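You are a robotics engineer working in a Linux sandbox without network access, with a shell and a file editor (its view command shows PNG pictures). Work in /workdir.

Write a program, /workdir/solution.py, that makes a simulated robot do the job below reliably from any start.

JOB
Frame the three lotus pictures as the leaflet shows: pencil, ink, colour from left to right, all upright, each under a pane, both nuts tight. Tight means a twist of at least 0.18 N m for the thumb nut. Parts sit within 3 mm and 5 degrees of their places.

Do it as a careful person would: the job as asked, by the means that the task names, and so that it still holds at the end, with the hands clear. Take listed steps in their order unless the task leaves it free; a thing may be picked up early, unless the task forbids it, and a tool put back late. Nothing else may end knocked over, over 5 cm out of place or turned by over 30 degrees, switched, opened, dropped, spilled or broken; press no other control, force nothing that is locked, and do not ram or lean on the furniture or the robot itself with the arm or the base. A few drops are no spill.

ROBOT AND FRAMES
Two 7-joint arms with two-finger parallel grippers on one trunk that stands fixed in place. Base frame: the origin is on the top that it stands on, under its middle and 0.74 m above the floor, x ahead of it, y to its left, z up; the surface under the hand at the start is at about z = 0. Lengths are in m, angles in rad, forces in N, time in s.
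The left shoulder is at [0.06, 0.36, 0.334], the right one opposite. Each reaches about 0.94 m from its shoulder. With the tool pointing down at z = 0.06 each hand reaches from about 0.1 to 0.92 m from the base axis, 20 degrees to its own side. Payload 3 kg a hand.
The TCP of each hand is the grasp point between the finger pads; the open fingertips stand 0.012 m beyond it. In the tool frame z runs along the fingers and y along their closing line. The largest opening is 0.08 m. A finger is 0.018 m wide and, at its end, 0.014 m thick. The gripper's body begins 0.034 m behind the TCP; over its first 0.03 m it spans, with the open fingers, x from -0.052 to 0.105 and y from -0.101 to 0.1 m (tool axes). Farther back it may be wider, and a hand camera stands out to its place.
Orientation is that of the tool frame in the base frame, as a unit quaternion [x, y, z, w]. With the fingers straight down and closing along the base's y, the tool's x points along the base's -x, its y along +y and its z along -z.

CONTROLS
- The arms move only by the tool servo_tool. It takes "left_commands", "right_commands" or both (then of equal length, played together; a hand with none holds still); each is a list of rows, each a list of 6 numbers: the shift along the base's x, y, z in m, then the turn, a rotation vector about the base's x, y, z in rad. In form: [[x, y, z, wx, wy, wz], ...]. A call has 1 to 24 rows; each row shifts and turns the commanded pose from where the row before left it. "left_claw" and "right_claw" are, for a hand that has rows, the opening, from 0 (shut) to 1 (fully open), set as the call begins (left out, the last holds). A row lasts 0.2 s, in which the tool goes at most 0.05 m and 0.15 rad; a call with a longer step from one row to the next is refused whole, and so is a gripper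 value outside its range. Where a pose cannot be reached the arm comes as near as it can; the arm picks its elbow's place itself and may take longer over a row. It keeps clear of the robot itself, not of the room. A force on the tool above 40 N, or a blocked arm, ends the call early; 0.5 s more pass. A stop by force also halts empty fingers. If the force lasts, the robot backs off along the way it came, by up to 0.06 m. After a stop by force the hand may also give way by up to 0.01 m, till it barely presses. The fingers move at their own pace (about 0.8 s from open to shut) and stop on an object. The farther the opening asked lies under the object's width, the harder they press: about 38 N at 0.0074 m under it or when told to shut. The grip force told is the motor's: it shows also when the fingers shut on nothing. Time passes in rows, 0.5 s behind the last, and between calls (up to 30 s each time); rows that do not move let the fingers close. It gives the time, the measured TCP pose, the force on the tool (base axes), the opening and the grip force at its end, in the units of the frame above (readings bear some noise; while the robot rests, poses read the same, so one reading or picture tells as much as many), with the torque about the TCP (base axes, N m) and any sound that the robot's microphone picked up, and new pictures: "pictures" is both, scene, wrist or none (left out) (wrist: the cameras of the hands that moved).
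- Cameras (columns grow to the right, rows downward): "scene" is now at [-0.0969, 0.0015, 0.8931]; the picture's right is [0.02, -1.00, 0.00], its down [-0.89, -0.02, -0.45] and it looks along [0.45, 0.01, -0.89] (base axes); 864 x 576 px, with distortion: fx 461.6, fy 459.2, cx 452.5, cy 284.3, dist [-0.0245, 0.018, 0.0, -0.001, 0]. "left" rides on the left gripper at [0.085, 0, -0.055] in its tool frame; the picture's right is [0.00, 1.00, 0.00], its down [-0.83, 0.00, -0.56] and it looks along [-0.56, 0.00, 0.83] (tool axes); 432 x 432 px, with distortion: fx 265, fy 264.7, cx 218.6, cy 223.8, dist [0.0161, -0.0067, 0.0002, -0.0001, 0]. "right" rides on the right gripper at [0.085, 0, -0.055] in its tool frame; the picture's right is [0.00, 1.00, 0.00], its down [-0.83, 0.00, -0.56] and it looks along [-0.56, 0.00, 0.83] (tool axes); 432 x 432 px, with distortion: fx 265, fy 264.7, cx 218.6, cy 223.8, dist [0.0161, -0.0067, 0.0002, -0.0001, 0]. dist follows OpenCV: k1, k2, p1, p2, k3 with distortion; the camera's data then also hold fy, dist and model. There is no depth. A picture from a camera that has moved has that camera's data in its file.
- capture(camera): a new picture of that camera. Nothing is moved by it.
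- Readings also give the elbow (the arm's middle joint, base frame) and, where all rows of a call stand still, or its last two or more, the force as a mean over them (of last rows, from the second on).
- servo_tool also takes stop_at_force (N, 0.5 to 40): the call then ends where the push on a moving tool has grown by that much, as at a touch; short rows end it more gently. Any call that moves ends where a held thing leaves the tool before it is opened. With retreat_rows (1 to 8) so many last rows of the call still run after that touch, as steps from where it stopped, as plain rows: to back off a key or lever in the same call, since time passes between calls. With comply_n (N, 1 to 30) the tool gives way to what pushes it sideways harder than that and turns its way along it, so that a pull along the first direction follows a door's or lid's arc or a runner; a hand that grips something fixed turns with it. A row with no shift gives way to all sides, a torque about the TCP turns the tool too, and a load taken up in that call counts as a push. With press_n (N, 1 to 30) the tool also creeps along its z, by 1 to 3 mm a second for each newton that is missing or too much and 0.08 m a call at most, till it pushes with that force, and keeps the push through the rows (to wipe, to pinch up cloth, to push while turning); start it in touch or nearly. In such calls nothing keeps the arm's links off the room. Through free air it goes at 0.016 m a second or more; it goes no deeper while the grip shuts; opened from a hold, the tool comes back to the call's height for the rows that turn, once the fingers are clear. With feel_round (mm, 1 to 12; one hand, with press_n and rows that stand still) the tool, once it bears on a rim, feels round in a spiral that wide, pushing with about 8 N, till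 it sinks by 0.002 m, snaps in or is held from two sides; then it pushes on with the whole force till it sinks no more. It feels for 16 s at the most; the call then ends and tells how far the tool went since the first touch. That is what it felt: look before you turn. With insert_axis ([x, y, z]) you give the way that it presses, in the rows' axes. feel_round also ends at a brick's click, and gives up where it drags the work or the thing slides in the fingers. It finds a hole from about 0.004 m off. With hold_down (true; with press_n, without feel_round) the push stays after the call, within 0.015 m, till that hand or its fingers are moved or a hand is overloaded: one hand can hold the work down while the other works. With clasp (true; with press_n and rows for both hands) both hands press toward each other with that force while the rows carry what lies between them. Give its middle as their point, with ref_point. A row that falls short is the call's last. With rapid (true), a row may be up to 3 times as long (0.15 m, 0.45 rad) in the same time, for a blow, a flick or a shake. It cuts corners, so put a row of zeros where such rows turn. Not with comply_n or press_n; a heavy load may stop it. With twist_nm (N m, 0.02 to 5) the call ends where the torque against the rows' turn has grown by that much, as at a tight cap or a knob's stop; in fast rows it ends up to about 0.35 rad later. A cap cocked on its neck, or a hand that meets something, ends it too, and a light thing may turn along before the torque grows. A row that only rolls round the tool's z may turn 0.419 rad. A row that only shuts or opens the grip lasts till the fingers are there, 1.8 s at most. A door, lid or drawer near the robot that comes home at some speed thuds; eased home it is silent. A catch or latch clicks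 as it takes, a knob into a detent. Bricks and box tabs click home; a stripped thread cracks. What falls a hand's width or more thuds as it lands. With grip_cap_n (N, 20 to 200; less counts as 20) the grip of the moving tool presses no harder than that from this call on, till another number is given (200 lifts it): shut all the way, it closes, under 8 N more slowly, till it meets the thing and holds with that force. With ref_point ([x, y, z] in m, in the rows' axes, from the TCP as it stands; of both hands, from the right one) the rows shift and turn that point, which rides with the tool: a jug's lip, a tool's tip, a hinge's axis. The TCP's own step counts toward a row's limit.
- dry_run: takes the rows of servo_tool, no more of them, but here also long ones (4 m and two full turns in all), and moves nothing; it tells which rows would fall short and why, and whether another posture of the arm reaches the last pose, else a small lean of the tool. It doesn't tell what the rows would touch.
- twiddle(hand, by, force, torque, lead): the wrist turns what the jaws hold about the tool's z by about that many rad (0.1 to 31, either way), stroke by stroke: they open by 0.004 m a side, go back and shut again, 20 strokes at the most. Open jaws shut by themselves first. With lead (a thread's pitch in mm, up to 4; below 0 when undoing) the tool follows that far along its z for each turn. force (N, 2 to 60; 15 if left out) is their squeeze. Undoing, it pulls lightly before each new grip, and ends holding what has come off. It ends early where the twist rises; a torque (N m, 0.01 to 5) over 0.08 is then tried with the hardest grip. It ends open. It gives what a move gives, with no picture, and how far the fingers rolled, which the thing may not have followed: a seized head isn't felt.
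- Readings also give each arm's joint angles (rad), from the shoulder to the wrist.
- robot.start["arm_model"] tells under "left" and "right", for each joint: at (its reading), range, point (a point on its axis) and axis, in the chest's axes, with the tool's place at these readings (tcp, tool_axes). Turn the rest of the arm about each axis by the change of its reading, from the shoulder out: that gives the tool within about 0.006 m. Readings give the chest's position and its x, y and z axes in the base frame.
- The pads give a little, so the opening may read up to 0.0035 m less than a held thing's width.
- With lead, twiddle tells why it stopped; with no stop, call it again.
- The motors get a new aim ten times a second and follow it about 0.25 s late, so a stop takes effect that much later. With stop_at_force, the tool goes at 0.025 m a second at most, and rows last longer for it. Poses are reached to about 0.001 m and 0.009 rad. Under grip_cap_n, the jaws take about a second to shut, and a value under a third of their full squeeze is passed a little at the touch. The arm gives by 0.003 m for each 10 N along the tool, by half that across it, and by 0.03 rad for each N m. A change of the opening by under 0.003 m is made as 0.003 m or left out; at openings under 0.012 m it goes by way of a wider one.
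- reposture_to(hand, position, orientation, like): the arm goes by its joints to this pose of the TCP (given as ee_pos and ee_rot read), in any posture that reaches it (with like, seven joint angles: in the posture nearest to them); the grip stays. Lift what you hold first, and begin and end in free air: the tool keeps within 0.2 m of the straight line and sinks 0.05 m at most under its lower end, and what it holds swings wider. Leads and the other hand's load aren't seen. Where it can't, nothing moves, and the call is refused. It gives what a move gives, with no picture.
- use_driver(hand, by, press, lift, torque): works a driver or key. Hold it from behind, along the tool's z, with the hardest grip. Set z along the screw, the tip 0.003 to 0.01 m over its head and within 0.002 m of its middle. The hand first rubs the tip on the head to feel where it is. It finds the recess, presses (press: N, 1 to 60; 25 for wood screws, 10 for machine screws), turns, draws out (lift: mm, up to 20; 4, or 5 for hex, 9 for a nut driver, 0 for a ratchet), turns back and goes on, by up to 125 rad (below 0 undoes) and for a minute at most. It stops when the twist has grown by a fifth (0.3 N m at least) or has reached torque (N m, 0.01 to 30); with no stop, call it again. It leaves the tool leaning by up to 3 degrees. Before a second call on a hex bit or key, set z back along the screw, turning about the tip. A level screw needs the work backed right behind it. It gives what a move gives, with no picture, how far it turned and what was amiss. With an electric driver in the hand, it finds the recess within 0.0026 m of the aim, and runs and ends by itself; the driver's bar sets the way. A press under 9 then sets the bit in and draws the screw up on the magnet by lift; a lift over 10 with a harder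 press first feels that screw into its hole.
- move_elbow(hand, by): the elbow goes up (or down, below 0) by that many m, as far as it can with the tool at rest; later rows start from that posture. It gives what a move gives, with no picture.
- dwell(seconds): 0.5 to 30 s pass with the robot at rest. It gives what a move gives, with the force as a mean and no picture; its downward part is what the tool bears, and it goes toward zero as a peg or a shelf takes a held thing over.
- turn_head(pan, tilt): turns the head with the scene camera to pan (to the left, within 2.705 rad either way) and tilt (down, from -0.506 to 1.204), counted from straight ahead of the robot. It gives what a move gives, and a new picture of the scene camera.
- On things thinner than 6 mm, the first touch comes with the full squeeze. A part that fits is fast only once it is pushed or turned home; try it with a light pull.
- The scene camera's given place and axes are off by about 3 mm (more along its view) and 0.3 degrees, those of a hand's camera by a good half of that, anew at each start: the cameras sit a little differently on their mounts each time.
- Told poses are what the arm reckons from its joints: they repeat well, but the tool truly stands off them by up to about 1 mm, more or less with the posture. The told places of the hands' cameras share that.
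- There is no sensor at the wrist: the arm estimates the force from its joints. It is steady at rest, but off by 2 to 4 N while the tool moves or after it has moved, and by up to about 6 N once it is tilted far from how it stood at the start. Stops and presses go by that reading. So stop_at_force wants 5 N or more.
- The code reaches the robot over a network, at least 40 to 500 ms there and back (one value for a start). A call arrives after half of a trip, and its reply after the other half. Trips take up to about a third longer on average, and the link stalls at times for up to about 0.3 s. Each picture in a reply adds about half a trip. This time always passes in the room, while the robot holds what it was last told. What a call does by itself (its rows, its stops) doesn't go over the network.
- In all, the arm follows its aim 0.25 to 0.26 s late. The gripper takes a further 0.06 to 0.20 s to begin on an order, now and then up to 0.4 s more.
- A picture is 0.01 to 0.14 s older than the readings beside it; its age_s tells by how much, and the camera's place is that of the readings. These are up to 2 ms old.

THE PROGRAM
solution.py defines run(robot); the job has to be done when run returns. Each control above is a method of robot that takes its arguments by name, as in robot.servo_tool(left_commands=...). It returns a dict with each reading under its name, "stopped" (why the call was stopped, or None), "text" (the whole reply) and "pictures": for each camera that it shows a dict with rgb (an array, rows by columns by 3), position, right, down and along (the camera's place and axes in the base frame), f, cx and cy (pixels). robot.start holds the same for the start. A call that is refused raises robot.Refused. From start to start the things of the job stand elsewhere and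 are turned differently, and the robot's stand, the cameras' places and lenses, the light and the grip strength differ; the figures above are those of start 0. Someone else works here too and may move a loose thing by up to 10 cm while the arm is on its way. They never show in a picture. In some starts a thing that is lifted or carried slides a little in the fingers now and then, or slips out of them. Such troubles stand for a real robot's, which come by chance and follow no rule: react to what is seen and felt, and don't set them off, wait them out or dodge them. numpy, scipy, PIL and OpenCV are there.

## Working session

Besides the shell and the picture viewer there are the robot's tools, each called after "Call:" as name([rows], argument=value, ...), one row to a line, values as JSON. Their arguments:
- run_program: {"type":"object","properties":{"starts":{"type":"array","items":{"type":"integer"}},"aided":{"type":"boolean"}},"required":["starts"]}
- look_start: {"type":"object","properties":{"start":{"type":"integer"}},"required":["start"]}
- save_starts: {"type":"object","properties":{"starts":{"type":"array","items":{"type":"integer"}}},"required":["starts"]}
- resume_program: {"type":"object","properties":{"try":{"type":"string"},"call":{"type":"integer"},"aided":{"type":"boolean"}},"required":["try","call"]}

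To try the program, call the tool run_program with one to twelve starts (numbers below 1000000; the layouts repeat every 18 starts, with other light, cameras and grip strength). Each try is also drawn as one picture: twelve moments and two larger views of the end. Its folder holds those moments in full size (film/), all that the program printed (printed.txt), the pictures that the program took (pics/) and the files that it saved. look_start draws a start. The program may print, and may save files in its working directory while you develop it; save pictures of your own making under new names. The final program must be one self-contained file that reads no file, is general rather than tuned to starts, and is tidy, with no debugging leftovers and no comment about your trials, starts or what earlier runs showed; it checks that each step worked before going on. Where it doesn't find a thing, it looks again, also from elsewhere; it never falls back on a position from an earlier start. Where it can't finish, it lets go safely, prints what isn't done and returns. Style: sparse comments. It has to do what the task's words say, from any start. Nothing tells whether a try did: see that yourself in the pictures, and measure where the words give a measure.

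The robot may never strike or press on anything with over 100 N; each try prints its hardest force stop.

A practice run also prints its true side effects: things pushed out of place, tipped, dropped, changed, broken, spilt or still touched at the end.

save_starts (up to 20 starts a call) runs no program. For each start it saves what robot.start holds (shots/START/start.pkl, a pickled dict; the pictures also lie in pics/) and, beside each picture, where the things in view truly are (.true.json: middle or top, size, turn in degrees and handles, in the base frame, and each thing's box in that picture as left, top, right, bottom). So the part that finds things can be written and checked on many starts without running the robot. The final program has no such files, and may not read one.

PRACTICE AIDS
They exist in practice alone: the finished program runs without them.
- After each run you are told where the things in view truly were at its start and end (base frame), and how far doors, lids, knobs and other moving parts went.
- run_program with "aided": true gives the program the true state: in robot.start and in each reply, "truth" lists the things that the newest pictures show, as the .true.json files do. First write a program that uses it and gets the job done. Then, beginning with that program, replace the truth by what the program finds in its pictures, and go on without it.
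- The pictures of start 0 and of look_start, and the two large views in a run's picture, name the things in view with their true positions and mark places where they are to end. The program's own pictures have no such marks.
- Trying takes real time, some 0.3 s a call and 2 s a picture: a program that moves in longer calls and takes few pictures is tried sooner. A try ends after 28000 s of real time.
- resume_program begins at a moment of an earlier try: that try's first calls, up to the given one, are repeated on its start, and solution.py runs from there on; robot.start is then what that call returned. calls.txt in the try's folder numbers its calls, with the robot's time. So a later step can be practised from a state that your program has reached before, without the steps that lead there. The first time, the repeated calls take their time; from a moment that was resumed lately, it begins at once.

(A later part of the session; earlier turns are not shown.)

View /workdir/pics/m0.png

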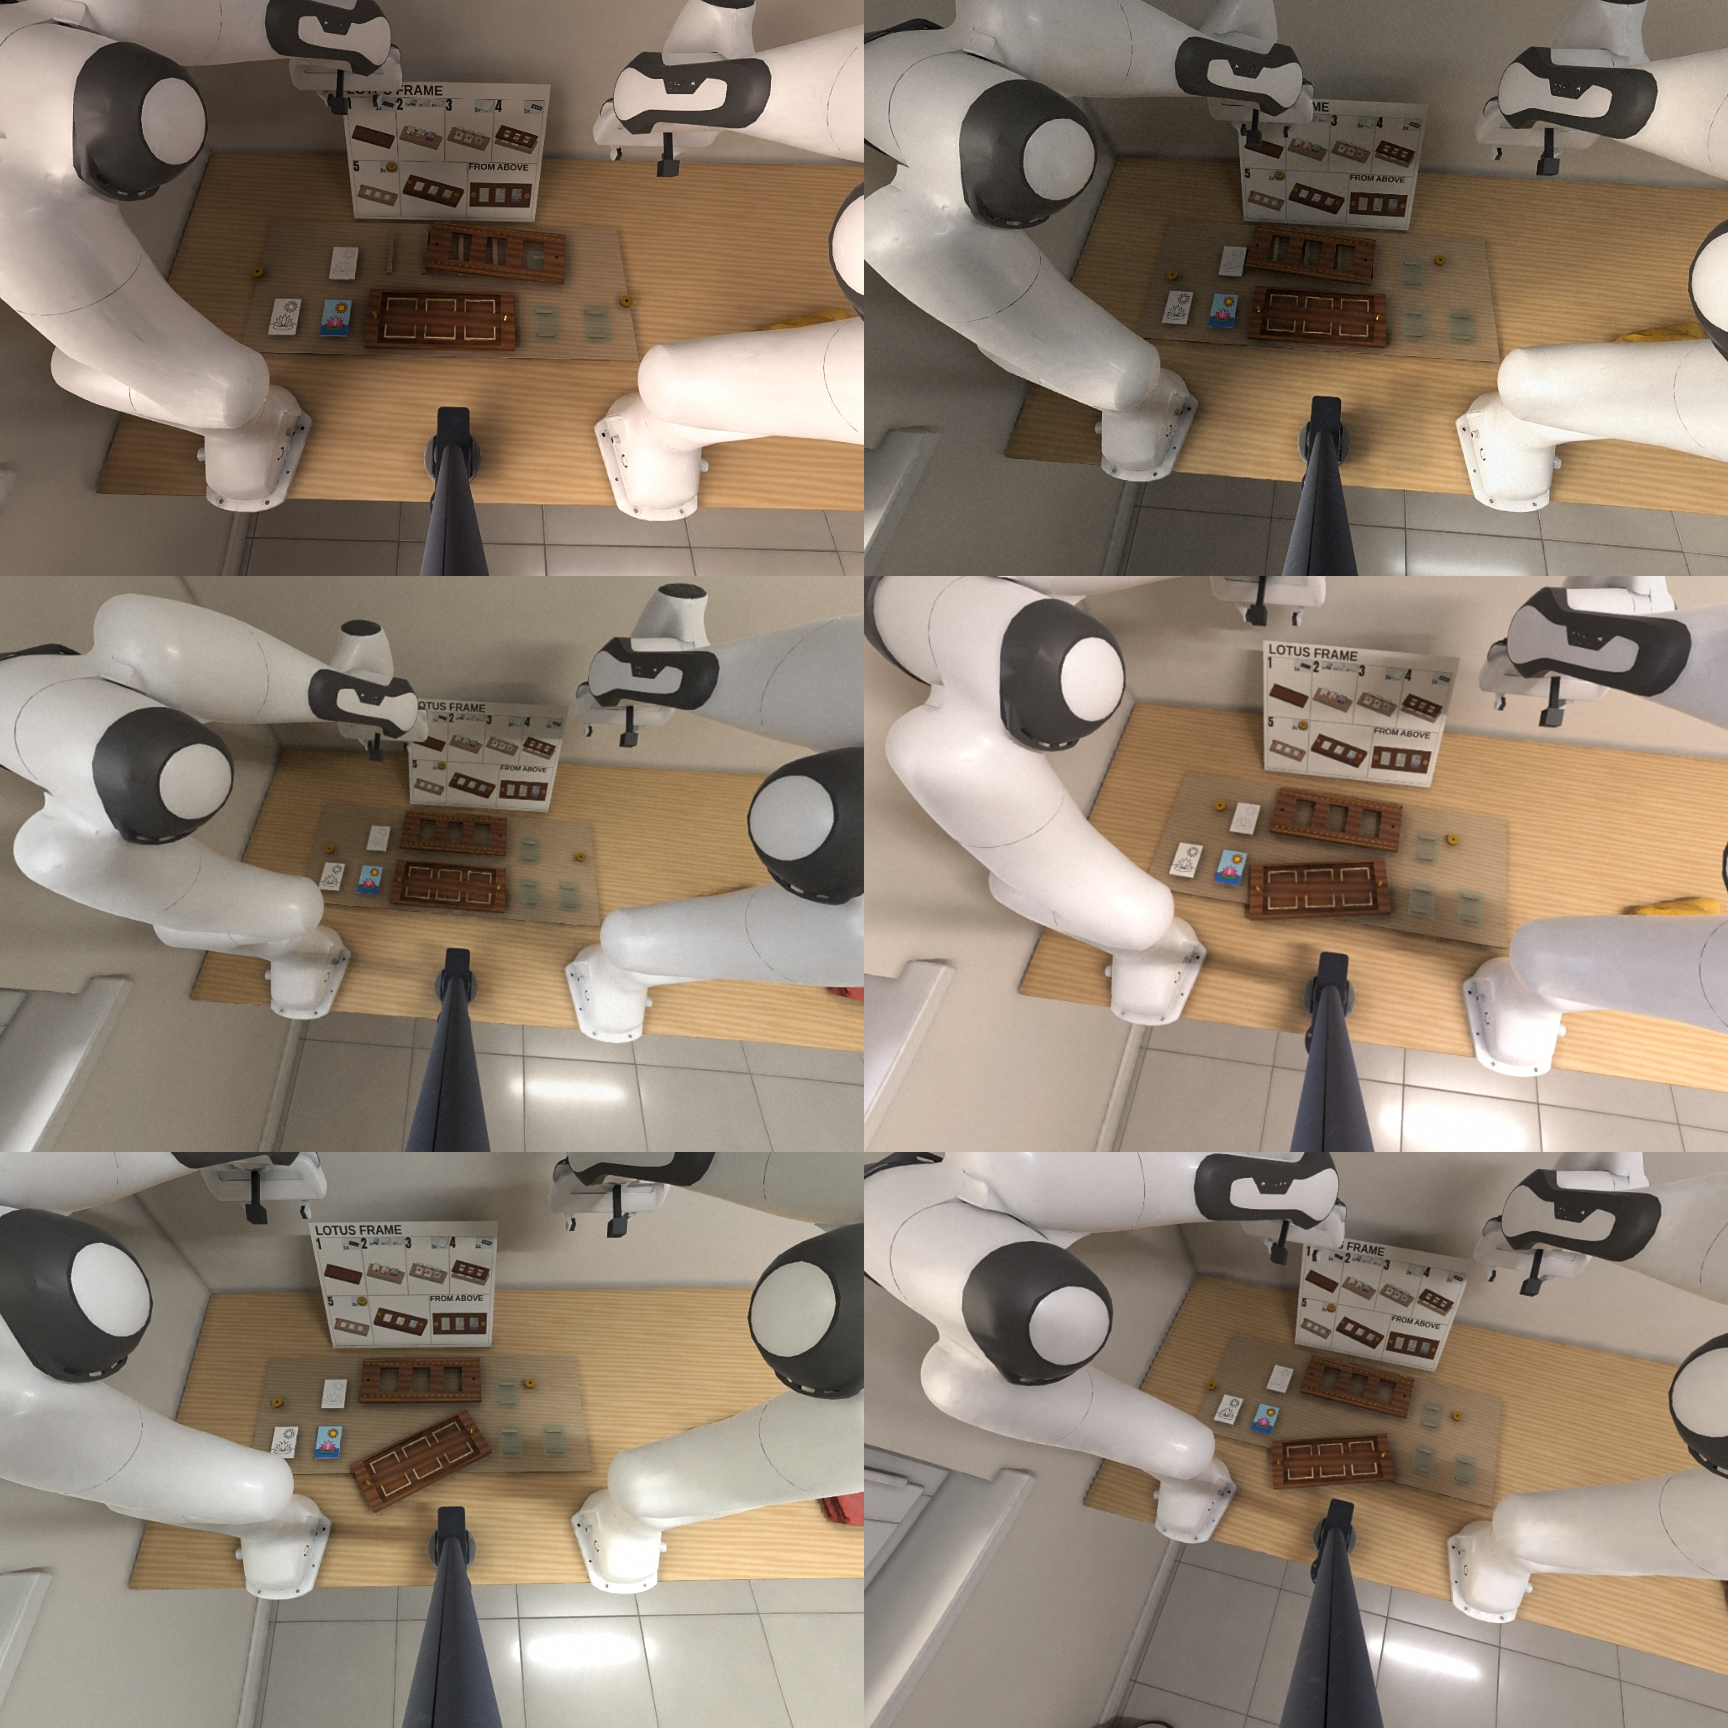

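```bash
cd /workdir; python3 -c "
import json,pickle
for i in range(18):
    t=json.load(open(f'shots/{i}/pics/000_scene.true.json'))
    s=pickle.load(open(f'shots/{i}/start.pkl','rb'))
    print('---',i, s['left_ee_pos'], s['right_ee_pos'], s['pictures']['scene']['f'],s['pictures']['left']['f'],s['pictures']['scene']['rgb'].shape,s['pictures']['left']['rgb'].shape, (s['pictures']['left']['position']-s['left_ee_pos']).round(4), s['pictures']['left']['along'])
    if i>=10:
      for x in t['things']:
        if 'pane' in x['name']: continue
        print('  ',x['name'].ljust(16),x['centre'],x['yaw'],x['tilt'],x['foot_top_z'])
"
python3 -c "
import cv2,numpy as np
ims=[cv2.imread(f'/workdir/shots/{i}/pics/000_scene.png')[60:460,130:730] for i in range(6,18)]
cv2.imwrite(f'/workdir/pics/m1.png',np.vstack([np.hstack(ims[j:j+3]) for j in (0,3,6,9)]))
"
```

```text
--- 0 [0.6377, 0.211, 0.2536] [0.4972, -0.3301, 0.2683] 461.6 265.0 (576, 864, 3) (432, 432, 3) [-0.0848  0.0003  0.0551] [ 0.5638  0.0018 -0.8259]
--- 1 [0.5775, 0.1627, 0.2635] [0.5018, -0.334, 0.3093] 425.9 265.0 (576, 864, 3) (432, 432, 3) [-0.0848  0.0008  0.0548] [ 0.5606 -0.0018 -0.8281]
--- 2 [0.5221, 0.2018, 0.2506] [0.5367, -0.3103, 0.316] 351.3 265.0 (576, 864, 3) (432, 432, 3) [-0.0846  0.0003  0.0546] [ 5.610e-01  8.000e-04 -8.278e-01]
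--- 3 [0.6414, 0.1917, 0.3575] [0.5061, -0.2881, 0.3262] 424.7 265.0 (576, 864, 3) (432, 432, 3) [-0.0848  0.0006  0.0547] [ 5.613e-01 -8.000e-04 -8.277e-01]
--- 4 [0.5961, 0.3196, 0.3552] [0.5673, -0.2857, 0.3459] 399.2 265.0 (576, 864, 3) (432, 432, 3) [-0.0846  0.0005  0.055 ] [ 0.5624 -0.     -0.8269]
--- 5 [0.5106, 0.2151, 0.3489] [0.568, -0.2457, 0.326] 359.1 265.0 (576, 864, 3) (432, 432, 3) [-0.085   0.0003  0.0551] [ 0.5632  0.     -0.8263]
--- 6 [0.4856, -0.0117, 0.3461] [0.4872, -0.4623, 0.292] 356.0 265.0 (576, 864, 3) (432, 432, 3) [-0.0849  0.0005  0.0546] [ 5.635e-01  7.000e-04 -8.261e-01]
--- 7 [0.5523, 0.1948, 0.252] [0.6357, -0.2126, 0.2775] 404.5 265.0 (576, 864, 3) (432, 432, 3) [-0.0849  0.0005  0.0549] [ 0.563  -0.0012 -0.8264]
--- 8 [0.5466, 0.1208, 0.2753] [0.5557, -0.3501, 0.2532] 397.7 265.0 (576, 864, 3) (432, 432, 3) [-0.0846  0.0005  0.055 ] [ 5.617e-01 -8.000e-04 -8.273e-01]
--- 9 [0.553, -0.0856, 0.3278] [0.3735, -0.5205, 0.3375] 444.5 265.0 (576, 864, 3) (432, 432, 3) [-0.0849  0.0001  0.0546] [ 0.5617  0.0017 -0.8274]
--- 10 [0.5393, 0.3078, 0.2992] [0.5472, -0.2245, 0.3483] 420.2 265.0 (576, 864, 3) (432, 432, 3) [-0.0849  0.0002  0.0547] [ 0.5625  0.0025 -0.8268]
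   frame back       [0.207, 0.062, 0.029] 83.0 0 [0.008, 0.049]
   pencil picture   [0.393, 0.295, 0.017] -90.0 0 [0.015, 0.019]
   ink picture      [0.263, 0.4, 0.017] -90.0 0 [0.015, 0.019]
   colour picture   [0.263, 0.295, 0.017] -90.0 0 [0.015, 0.019]
   frame front      [0.429, 0.081, 0.02] -90.0 0 [0.015, 0.025]
   thumb nut        [0.427, 0.443, 0.015] 81.0 0 [0.008, 0.021]
   thumb nut        [0.395, -0.287, 0.015] -40.0 0 [0.008, 0.021]
   framing leaflet  [0.626, 0.081, 0.133] -91.0 0 [0.0, 0.265]
   framing board    [0.349, 0.08, 0.008] -90.0 0 [0.0, 0.015]
--- 11 [0.5697, 0.1298, 0.2657] [0.5051, -0.2634, 0.329] 415.8 265.0 (576, 864, 3) (432, 432, 3) [-0.0849  0.0006  0.0548] [ 5.635e-01 -1.000e-04 -8.261e-01]
   frame back       [0.236, 0.033, 0.029] -87.0 0 [0.008, 0.049]
   pencil picture   [0.357, 0.254, 0.017] -87.0 0 [0.015, 0.019]
   ink picture      [0.222, 0.353, 0.017] -87.0 0 [0.015, 0.019]
   colour picture   [0.227, 0.248, 0.017] -87.0 0 [0.015, 0.019]
   frame front      [0.401, 0.041, 0.02] -87.0 0 [0.015, 0.025]
   thumb nut        [0.376, 0.406, 0.015] 28.0 0 [0.008, 0.021]
   thumb nut        [0.356, -0.262, 0.015] -88.0 0 [0.008, 0.021]
   framing leaflet  [0.629, -0.018, 0.133] -92.0 0 [0.0, 0.265]
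   framing board    [0.321, 0.037, 0.008] -87.0 0 [0.0, 0.015]
--- 12 [0.5133, 0.1477, 0.3561] [0.5684, -0.3254, 0.2627] 341.8 265.0 (576, 864, 3) (432, 432, 3) [-0.0844  0.0003  0.055 ] [ 5.605e-01 -2.000e-04 -8.281e-01]
   frame back       [0.266, 0.035, 0.029] -90.0 0 [0.008, 0.049]
   pencil picture   [0.396, 0.25, 0.017] -90.0 0 [0.015, 0.019]
   ink picture      [0.265, 0.355, 0.017] -90.0 0 [0.015, 0.019]
   colour picture   [0.266, 0.25, 0.017] -90.0 0 [0.015, 0.019]
   frame front      [0.431, 0.035, 0.02] -90.0 0 [0.015, 0.025]
   thumb nut        [0.358, 0.336, 0.015] 6.0 0 [0.008, 0.021]
   thumb nut        [0.392, -0.239, 0.015] -34.0 0 [0.008, 0.021]
   framing leaflet  [0.63, 0.026, 0.133] -91.0 0 [0.0, 0.265]
   framing board    [0.351, 0.035, 0.008] -90.0 0 [0.0, 0.015]
--- 13 [0.5728, 0.0295, 0.3557] [0.4433, -0.5134, 0.2646] 388.2 265.0 (576, 864, 3) (432, 432, 3) [-0.0848  0.0005  0.0549] [ 0.5646  0.0027 -0.8253]
   frame back       [0.266, -0.063, 0.029] -90.0 0 [0.008, 0.049]
   pencil picture   [0.396, 0.152, 0.017] -90.0 0 [0.015, 0.019]
   ink picture      [0.266, 0.257, 0.017] -90.0 0 [0.015, 0.019]
   colour picture   [0.266, 0.152, 0.017] -90.0 0 [0.015, 0.019]
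   frame front      [0.431, -0.063, 0.02] -90.0 0 [0.015, 0.025]
   thumb nut        [0.346, 0.336, 0.015] -167.0 0 [0.008, 0.021]
   thumb nut        [0.373, -0.409, 0.015] 132.0 0 [0.008, 0.021]
   framing leaflet  [0.631, 0.033, 0.133] -89.0 0 [0.0, 0.265]
   framing board    [0.351, -0.063, 0.008] -90.0 0 [0.0, 0.015]
--- 14 [0.4862, 0.177, 0.3535] [0.5452, -0.1942, 0.2732] 397.2 265.0 (576, 864, 3) (432, 432, 3) [-0.085   0.0001  0.0548] [ 5.613e-01 -1.000e-04 -8.276e-01]
   frame back       [0.251, 0.076, 0.029] -90.0 0 [0.008, 0.049]
   pencil picture   [0.382, 0.29, 0.017] -90.0 0 [0.015, 0.019]
   ink picture      [0.253, 0.396, 0.017] -90.0 0 [0.015, 0.019]
   colour picture   [0.252, 0.291, 0.017] -90.0 0 [0.015, 0.019]
   frame front      [0.416, 0.075, 0.02] -90.0 0 [0.015, 0.025]
   thumb nut        [0.339, 0.381, 0.015] -155.0 0 [0.008, 0.021]
   thumb nut        [0.419, -0.199, 0.015] -176.0 0 [0.008, 0.021]
   framing leaflet  [0.626, 0.111, 0.133] -88.0 0 [0.0, 0.265]
   framing board    [0.336, 0.075, 0.008] -90.0 0 [0.0, 0.015]
--- 15 [0.5533, 0.0882, 0.3248] [0.5574, -0.3499, 0.2686] 451.7 265.0 (576, 864, 3) (432, 432, 3) [-0.0849  0.0005  0.0549] [ 0.5612 -0.0024 -0.8277]
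   frame back       [0.224, 0.036, 0.029] -108.0 0 [0.008, 0.049]
   pencil picture   [0.387, 0.244, 0.017] -90.0 0 [0.015, 0.019]
   ink picture      [0.257, 0.348, 0.017] -90.0 0 [0.015, 0.019]
   colour picture   [0.257, 0.243, 0.017] -90.0 0 [0.015, 0.019]
   frame front      [0.424, 0.029, 0.02] -90.0 0 [0.015, 0.025]
   thumb nut        [0.337, 0.346, 0.015] 49.0 0 [0.008, 0.021]
   thumb nut        [0.429, -0.278, 0.015] 143.0 0 [0.008, 0.021]
   framing leaflet  [0.625, 0.032, 0.133] -90.0 0 [0.0, 0.265]
   framing board    [0.344, 0.028, 0.008] -90.0 0 [0.0, 0.015]
--- 16 [0.5232, 0.1993, 0.2832] [0.5485, -0.2728, 0.2496] 365.9 265.0 (576, 864, 3) (432, 432, 3) [-0.0848  0.0003  0.0549] [ 5.620e-01  5.000e-04 -8.271e-01]
   frame back       [0.235, 0.037, 0.029] -90.0 0 [0.008, 0.049]
   pencil picture   [0.366, 0.251, 0.017] -90.0 0 [0.015, 0.019]
   ink picture      [0.237, 0.357, 0.017] -90.0 0 [0.015, 0.019]
   colour picture   [0.236, 0.252, 0.017] -90.0 0 [0.015, 0.019]
   frame front      [0.4, 0.035, 0.02] -90.0 0 [0.015, 0.025]
   thumb nut        [0.333, 0.422, 0.015] -63.0 0 [0.008, 0.021]
   thumb nut        [0.32, -0.296, 0.015] -153.0 0 [0.008, 0.021]
   framing leaflet  [0.608, 0.05, 0.133] -91.0 0 [0.0, 0.265]
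   framing board    [0.32, 0.036, 0.008] -90.0 0 [0.0, 0.015]
--- 17 [0.5458, 0.1574, 0.2823] [0.487, -0.3196, 0.3524] 422.5 265.0 (576, 864, 3) (432, 432, 3) [-0.0848  0.0005  0.0547] [ 5.642e-01 -4.000e-04 -8.256e-01]
   frame back       [0.245, 0.026, 0.029] -91.0 0 [0.008, 0.049]
   pencil picture   [0.377, 0.24, 0.017] -91.0 0 [0.015, 0.019]
   ink picture      [0.248, 0.346, 0.017] -91.0 0 [0.015, 0.019]
   colour picture   [0.247, 0.241, 0.017] -91.0 0 [0.015, 0.019]
   frame front      [0.41, 0.025, 0.02] -91.0 0 [0.015, 0.025]
   thumb nut        [0.316, 0.411, 0.015] -121.0 0 [0.008, 0.021]
   thumb nut        [0.332, -0.281, 0.015] -134.0 0 [0.008, 0.021]
   framing leaflet  [0.63, 0.049, 0.133] -89.0 0 [0.0, 0.265]
   framing board    [0.33, 0.026, 0.008] -91.0 0 [0.0, 0.015]
```

View /workdir/pics/m1.png

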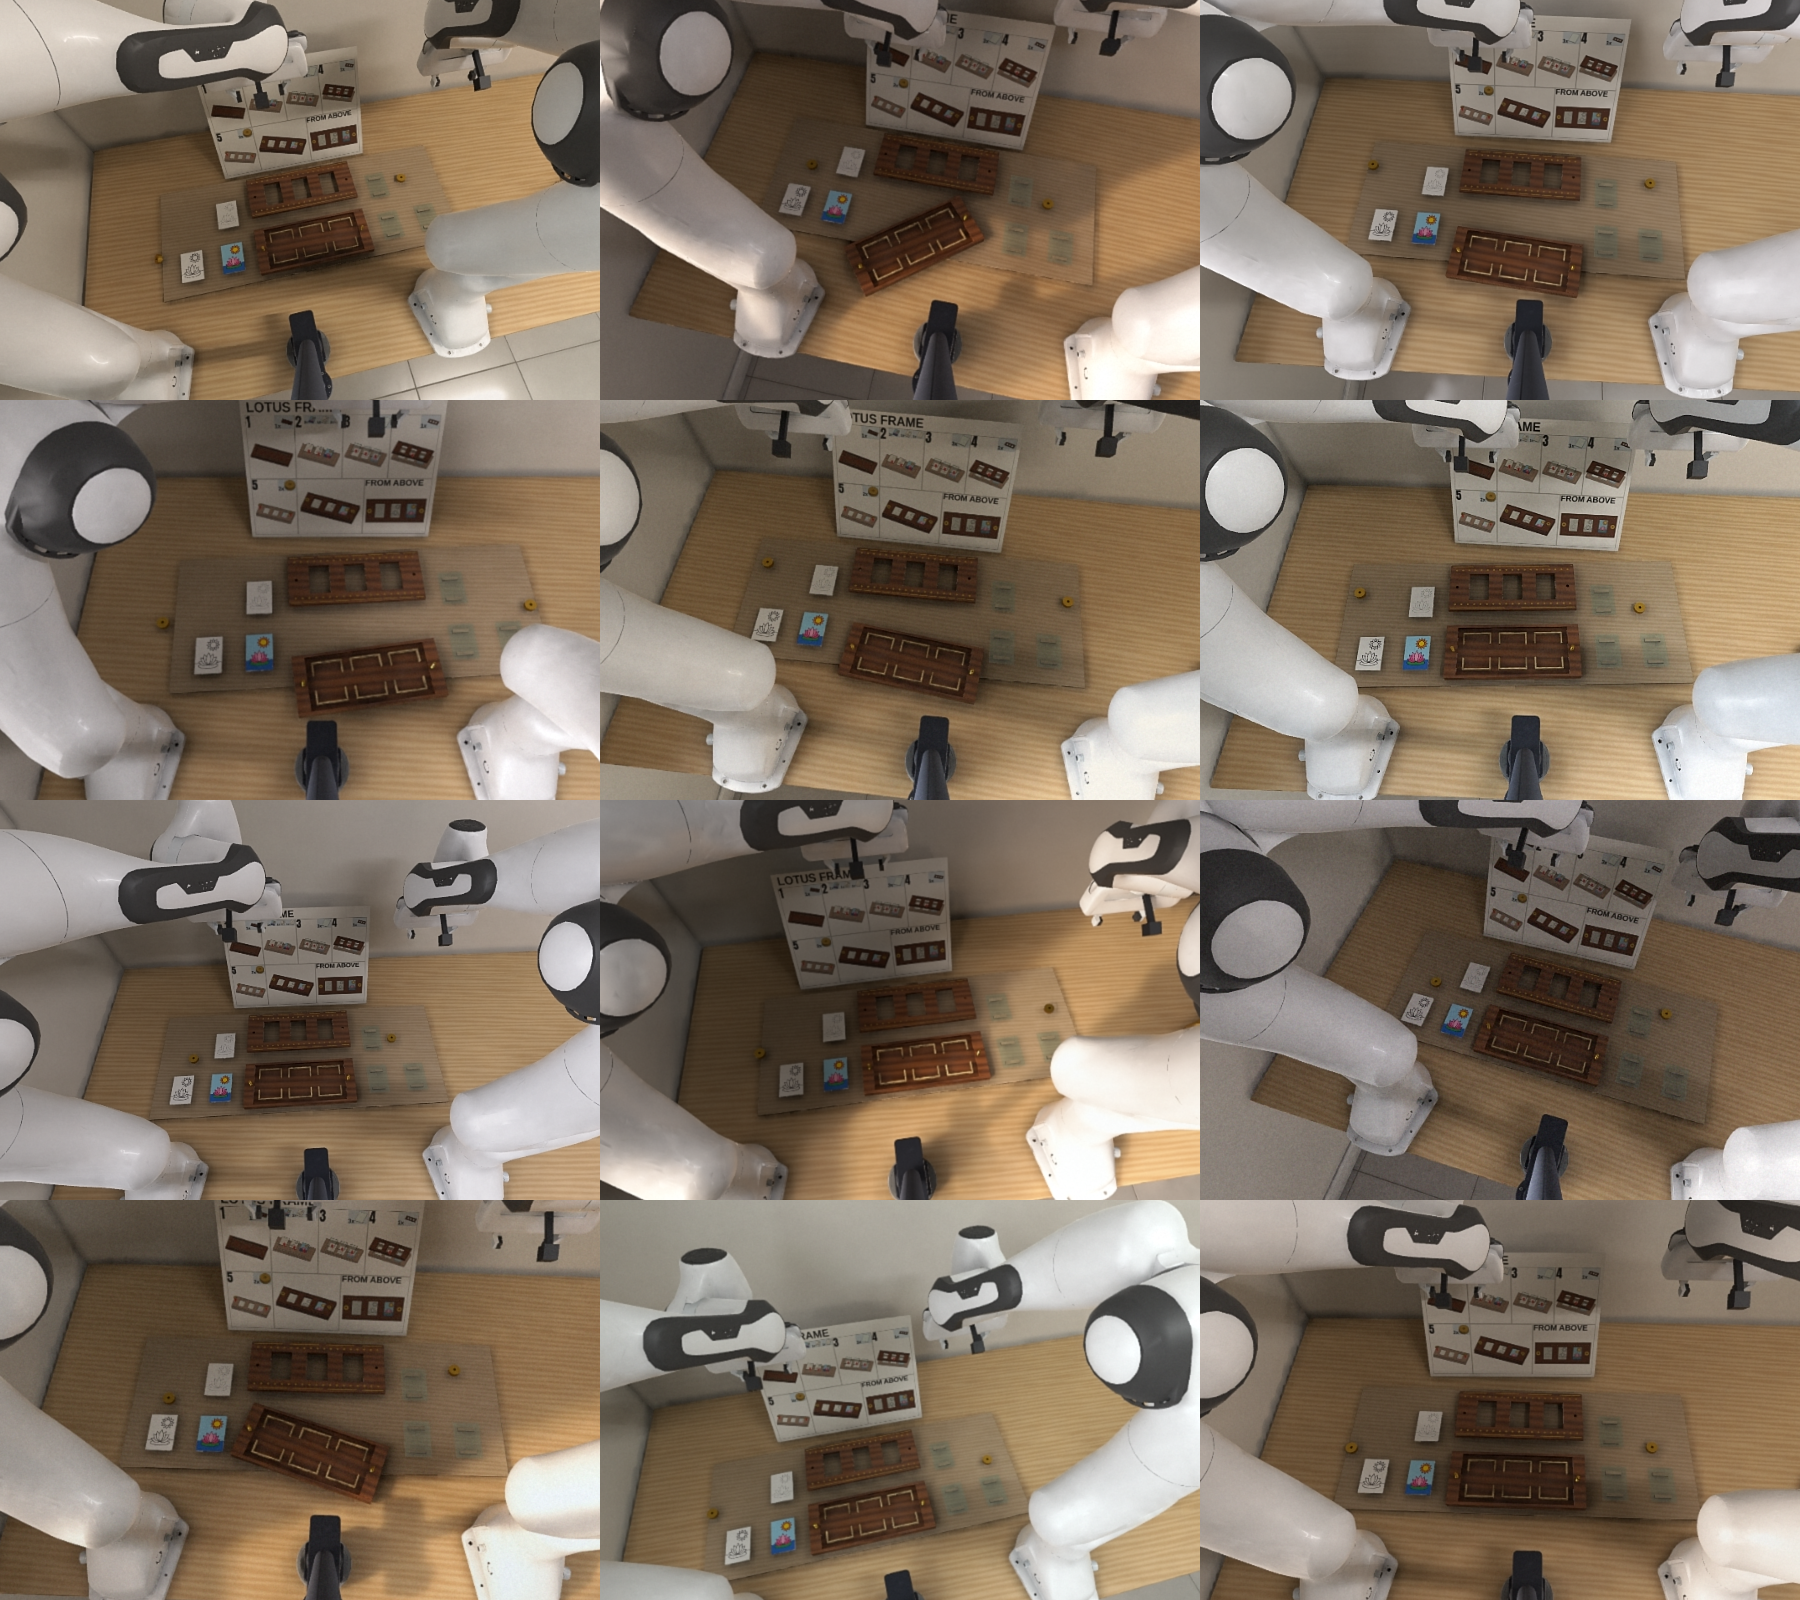

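```bash
mkdir -p /workdir/dev; cd /workdir; cat > dev/base.py <<'EOF'
import numpy as np, cv2, pickle
from scipy.spatial.transform import Rotation as Rot

DOWN = Rot.from_quat([0, 1, 0, 0])

def tool(yaw=0.0, pitch=0.0):
    return Rot.from_euler('z', yaw) * Rot.from_euler('y', pitch) * DOWN

class Bot:
    def __init__(s, robot):
        s.r = robot; s.last = robot.start; s.n = 0
    def pose(s, h):
        return np.array(s.last[h + '_ee_pos']), Rot.from_quat(s.last[h + '_ee_rot'])
    def rows(s, h, way, step=0.045, turn=0.14):
        p, R = s.pose(h); out = []
        for q, Q in way:
            q = np.array(q, float); Q = R if Q is None else Q
            d = q - p; w = (Q * R.inv()).as_rotvec()
            n = max(1, int(np.ceil(max(np.linalg.norm(d) / step, np.linalg.norm(w) / turn))))
            out += [list(map(float, np.r_[d, w] / n))] * n
            p, R = q, Q
        return out
    def go(s, h, *way, claw=None, step=0.045, turn=0.14, still=0, **kw):
        rows = s.rows(h, way, step, turn) + [[0.0] * 6] * still
        for i in range(0, len(rows), 24):
            a = {h + '_commands': rows[i:i + 24]}
            if claw is not None: a[h + '_claw'] = claw
            s.last = s.r.servo_tool(**a, **kw)
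            if s.last['stopped']: break
        s.say(h)
        return s.last
    def say(s, h, tag=''):
        l = s.last
        print(tag, h, 't', l['time_s'], l[h + '_ee_pos'], 'F', l[h + '_ft_force'], 'T', l[h + '_ft_torque'], 'w', l[h + '_width'], l[h + '_grip_force'], l['stopped'])
    def snap(s, cam, name):
        r = s.r.capture(camera=cam); p = r['pictures'][cam]
        pickle.dump({k: v for k, v in r.items()}, open(name + '.pkl', 'wb'))
        cv2.imwrite(name + '.png', p['rgb'][..., ::-1])
        return r
    def view(s, h, target, dist, yaw=0.0, pitch=0.0):
        R = tool(yaw, pitch)
        cam = np.array(target) - dist * R.apply([-0.5625, 0, 0.8268])
        return cam - R.apply([0.085, 0, -0.055]), R
EOF
cat dev/base.py > solution.py; cat >> solution.py <<'EOF'

def run(robot):
    b = Bot(robot)
    print(robot.start['truth'])
    T = {}
    for t in robot.start['truth']['things'] if isinstance(robot.start['truth'], dict) else robot.start['truth']:
        T.setdefault(t['name'], []).append(t)
    c = lambda n, i=0: np.array(T[n][i]['centre'])
    L = c('framing leaflet')
    b.go('left', ([0.35, 0.2, 0.3], None))
    for i, (dy, dz) in enumerate([(0.11, 0.04), (-0.11, 0.04), (0.11, -0.06), (-0.11, -0.06)]):
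        b.go('left', b.view('left', L + [-0.045+dz*0.36, dy, dz], 0.2, 0, -0.45)); b.snap('left', f'leaf{i}')
    B = c('frame back'); B[2] = 0.02
    b.go('left', b.view('left', B, 0.25, 0, 0.6)); b.snap('left', 'back0')
    b.go('left', b.view('left', B + [0, 0.09, 0], 0.16, 0, 0.6)); b.snap('left', 'back1')
    b.go('left', b.view('left', B + [0, -0.09, 0], 0.16, 0, 0.6)); b.snap('left', 'back2')
    b.go('left', b.view('left', B + [0, 0.09, 0], 0.14, 0, 0.0)); b.snap('left', 'back3')
    b.go('left', b.view('left', B + [0, 0.11, 0], 0.16, -1.57, -0.4)); b.snap('left', 'back4')
    F = c('frame front')
    b.go('left', b.view('left', F, 0.25, 0, 0.3)); b.snap('left', 'front0')
    b.go('left', b.view('left', F + [-0.03, 0.09, 0], 0.15, 0, -0.3)); b.snap('left', 'front1')
    b.go('left', b.view('left', F + [-0.02, 0.13, 0], 0.17, -1.57, -0.4)); b.snap('left', 'front2')
    for n in ('pencil', 'ink', 'colour'):
        b.go('left', b.view('left', c(n + ' picture'), 0.14, 0, 0.0)); b.snap('left', n)
    b.go('left', b.view('left', c('thumb nut'), 0.11, 0, 0.0)); b.snap('left', 'nut0')
    b.go('left', b.view('left', c('thumb nut'), 0.14, 0, 0.6)); b.snap('left', 'nut1')
    b.go('left', ([0.35, 0.4, 0.3], tool()))
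    b.go('right', ([0.35, -0.3, 0.3], None))
    b.go('right', b.view('right', c('acrylic pane'), 0.14, 0, 0.0)); b.snap('right', 'pane0')
    b.go('right', b.view('right', c('acrylic pane') + [-0.07, -0.05, 0], 0.25, 0, 0.6)); b.snap('right', 'pane1')
    print(b.last['text'])
EOF
```

```text
(no output)
```

Call:
run_program(starts=[2], aided=true)

```text
start 2: the program ran to its end; ended at 45 s after 41 calls; force stops 0; side effects: none; picture: runs/002_start2/film.png
truly, at the start (base frame, m): frame back middle [0.258, 0.035, 0.029], turned -91.0 degrees; pencil picture middle [0.392, 0.247, 0.017], turned -91.0 degrees; acrylic pane middle [0.384, -0.183, 0.017], turned -91.0 degrees; ink picture middle [0.264, 0.355, 0.017], turned -91.0 degrees; acrylic pane middle [0.252, -0.285, 0.017], turned -91.0 degrees; colour picture middle [0.262, 0.25, 0.017], turned -91.0 degrees; acrylic pane middle [0.254, -0.18, 0.017], turned -91.0 degrees; frame front middle [0.423, 0.031, 0.02], turned -91.0 degrees; thumb nut middle [0.348, 0.38, 0.015], turned 79.0 degrees; thumb nut middle [0.37, -0.327, 0.015], turned 20.0 degrees; framing leaflet middle [0.623, -0.037, 0.133], turned -90.0 degrees; framing board middle [0.343, 0.033, 0.008], turned -91.0 degrees
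truly, at the end (base frame, m): frame back middle [0.258, 0.035, 0.029], turned -91.0 degrees; pencil picture middle [0.392, 0.247, 0.017], turned -91.0 degrees; acrylic pane middle [0.384, -0.183, 0.017], turned -91.0 degrees; ink picture middle [0.264, 0.355, 0.017], turned -91.0 degrees; acrylic pane middle [0.252, -0.285, 0.017], turned -91.0 degrees; colour picture middle [0.262, 0.25, 0.017], turned -91.0 degrees; acrylic pane middle [0.254, -0.18, 0.017], turned -91.0 degrees; frame front middle [0.423, 0.031, 0.02], turned -91.0 degrees; thumb nut middle [0.348, 0.38, 0.015], turned 79.0 degrees; thumb nut middle [0.37, -0.327, 0.015], turned 20.0 degrees; framing board middle [0.343, 0.033, 0.008], turned -91.0 degrees; framing leaflet middle [0.623, -0.037, 0.133], turned -90.0 degrees
 [0.03, -0.22, 0.01] w 0.08 0.0 None
 left t 13.1 [0.2973, 0.1248, 0.0864] F [0.6, -0.1, 0.0] T [0.03, -0.08, 0.06] w 0.08 0.2 None
 left t 14.8 [0.2975, -0.0555, 0.0861] F [-0.6, 0.3, -0.3] T [-0.16, 0.08, 0.07] w 0.08 0.1 None
 left t 17.9 [0.2645, 0.1253, 0.0814] F [1.2, -1.5, 0.9] T [0.19, 0.02, 0.09] w 0.08 0.0 None
 left t 21.4 [0.2585, 0.1794, 0.0895] F [1.4, -0.9, -1.3] T [0.05, 0.06, 0.02] w 0.08 0.1 None
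 left t 24.8 [0.4146, 0.0314, 0.1816] F [1.4, 0.4, -0.6] T [-0.1, 0.07, 0.07] w 0.08 0.1 None
 left t 26.8 [0.3731, 0.1206, 0.0867] F [1.7, -1.3, 0.2] T [0.05, 0.14, 0.18] w 0.08 0.0 None
 left t 30.0 [0.4028, 0.2056, 0.0941] F [0.0, -0.1, -0.5] T [-0.02, -0.01, 0.11] w 0.08 0.0 None
 left t 33.0 [0.3975, 0.2398, 0.0792] F [1.7, -0.4, 0.7] T [-0.05, 0.16, 0.18] w 0.08 0.0 None
 left t 34.9 [0.2774, 0.3488, 0.0776] F [0.7, -0.7, -0.5] T [0.02, -0.01, 0.08] w 0.08 0.0 None
 left t 35.9 [0.2775, 0.3488, 0.0774] F [0.4, -0.5, -0.4] T [-0.01, 0.02, 0.06] w 0.08 0.1 stopped in row 1 (left hand): the arm was blocked (arm near the robot's body); the commanded pose is now the measured one
 left t 37.3 [0.3708, 0.3794, 0.0509] F [2.2, -0.2, 0.5] T [-0.01, 0.19, 0.07] w 0.08 0.0 None
 left t 38.5 [0.3726, 0.3802, 0.0513] F [1.9, -1.0, 1.1] T [0.08, 0.11, 0.02] w 0.08 0.0 None
 left t 39.6 [0.3698, 0.3821, 0.0603] F [1.9, -0.4, 0.2] T [0.09, 0.16, 0.01] w 0.08 0.1 None
 right t 41.2 [0.3499, -0.2995, 0.2996] F [1.9, -0.5, 0.1] T [0.14, 0.16, 0.13] w 0.08 0.0 None
 right t 43.1 [0.3894, -0.1834, 0.078] F [-0.5, -2.3, 1.7] T [0.28, -0.24, 0.22] w 0.08 0.2 None
 right t 44.9 [0.3541, -0.2324, 0.1735] F [1.9, 1.7, 0.1] T [-0.05, 0.33, 0.07] w 0.08 0.0 None
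time_s: 44.9
left_ee_pos: [0.37, 0.3821, 0.0602]
left_ee_rot: [0.002, 1.0, -0.001, -0.031]
left_ft_force: [1.7, -0.4, 0.4]
left_ft_torque: [0.04, 0.14, 0.1]
left_width: 0.08
left_grip_force: 0.0
left_joint angles: [0.698, 0.579, -0.956, 2.492, -2.194, -0.569, 2.072]
left_elbow: [0.2671, 0.2752, 0.5719]
right_ee_pos: [0.3541, -0.2324, 0.1735]
right_ee_rot: [0.001, 0.956, 0.002, -0.295]
right_ft_force: [1.9, 1.7, 0.1]
right_ft_torque: [-0.05, 0.33, 0.07]
right_width: 0.08
right_grip_force: 0.0
right_joint angles: [0.005, -0.063, 0.307, 2.569, 0.208, 1.216, 0.178]
right_elbow: [0.1189, -0.3351, 0.654]
right joints allow a turn about the tool's z of: [1.92, -3.84]
chest position: [0.0001, 0.0001, 0.3339]
chest axes: [[1.0, 0.0, 0.0], [0.0, 1.0, 0.0], [0.0, 0.0, 1.0]]
head pan, tilt: [0.066, 1.112]
stops so far: 1
```

```bash
cd /workdir; ls runs runs/002_start2; head -c 3500 runs/002_start2/printed.txt | tail -c 1500; cat > dev/mont.py <<'EOF'
import sys,cv2,numpy as np
# usage: mont.py out cols scale rot files...
out,cols,sc,rot=sys.argv[1],int(sys.argv[2]),float(sys.argv[3]),int(sys.argv[4])
ims=[cv2.imread(f) for f in sys.argv[5:]]
ims=[cv2.resize(i[::-1,::-1] if rot else i,None,fx=sc,fy=sc,interpolation=cv2.INTER_CUBIC if sc>1 else cv2.INTER_AREA) for i in ims]
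H=max(i.shape[0] for i in ims);W=max(i.shape[1] for i in ims)
ims=[cv2.copyMakeBorder(i,0,H-i.shape[0],0,W-i.shape[1],0) for i in ims]
while len(ims)%cols: ims.append(np.zeros_like(ims[0]))
cv2.imwrite(out,np.vstack([np.hstack(ims[i:i+cols]) for i in range(0,len(ims),cols)]))
EOF
cd runs/002_start2; python3 ../../dev/mont.py ../../pics/a.png 2 1.8 1 leaf?.png;  python3 ../../dev/mont.py ../../pics/b.png 2 1.8 1 back[1-4].png
```

```text
runs:
002_start2

runs/002_start2:
back0.pkl
back0.png
back1.pkl
back1.png
back2.pkl
back2.png
back3.pkl
back3.png
back4.pkl
back4.png
calls.txt
colour.pkl
colour.png
film
film.png
front0.pkl
front0.png
front1.pkl
front1.png
front2.pkl
front2.png
ink.pkl
ink.png
leaf0.pkl
leaf0.png
leaf1.pkl
leaf1.png
leaf2.pkl
leaf2.png
leaf3.pkl
leaf3.png
nut0.pkl
nut0.png
nut1.pkl
nut1.png
pane0.pkl
pane0.png
pane1.pkl
pane1.png
pencil.pkl
pencil.png
pics
printed.txt
solution.py
left t 7.3 [0.4841, 0.0736, 0.1602] F [0.9, -1.4, 1.0] T [0.11, 0.15, 0.23] w 0.08 0.0 None
 left t 9.3 [0.483, -0.1477, 0.1604] F [1.8, -0.8, 0.1] T [-0.03, 0.31, 0.19] w 0.08 0.1 None
 left t 11.7 [0.2976, 0.0357, 0.1772] F [0.0, 0.1, 0.1] T [0.03, -0.22, 0.01] w 0.08 0.0 None
 left t 13.1 [0.2973, 0.1248, 0.0864] F [0.6, -0.1, 0.0] T [0.03, -0.08, 0.06] w 0.08 0.2 None
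 left t 14.8 [0.2975, -0.0555, 0.0861] F [-0.6, 0.3, -0.3] T [-0.16, 0.08, 0.07] w 0.08 0.1 None
 left t 17.9 [0.2645, 0.1253, 0.0814] F [1.2, -1.5, 0.9] T [0.19, 0.02, 0.09] w 0.08 0.0 None
 left t 21.4 [0.2585, 0.1794, 0.0895] F [1.4, -0.9, -1.3] T [0.05, 0.06, 0.02] w 0.08 0.1 None
 left t 24.8 [0.4146, 0.0314, 0.1816] F [1.4, 0.4, -0.6] T [-0.1, 0.07, 0.07] w 0.08 0.1 None
 left t 26.8 [0.3731, 0.1206, 0.0867] F [1.7, -1.3, 0.2] T [0.05, 0.14, 0.18] w 0.08 0.0 None
 left t 30.0 [0.4028, 0.2056, 0.0941] F [0.0, -0.1, -0.5] T [-0.02, -0.01, 0.11] w 0.08 0.0 None
 left t 33.0 [0.3975, 0.2398, 0.0792] F [1.7, -0.4, 0.7] T [-0.05, 0.16, 0.18] w 0.08 0.0 None
 left t 34.9 [0.2774, 0.3488, 0.0776] F [0.7, -0.7, -0.5] T [0.02, -0.01, 0.08] w 0.08 0.0 None
 left t 35.9 [0.2775, 0.3488, 0.0774] F [0.4, -0.5, -0.4] T [-0.01, 0.02, 0.06] w 0.08 0.1 stopped in row 1 (left hand): the arm was blocked (arm near the robot's body); the commanded pose is now the measured one
 left t 37.3 [0.3708, 0.3794, 0.0509] F [2.2, -0.2, 0.5] T [-0.01, 0.19, 0.07] w 0.08 0.0 None
 left t 38.5 [0.3726, 0.3802, 0.0513] F [1.9, -1.0, 1.1
```

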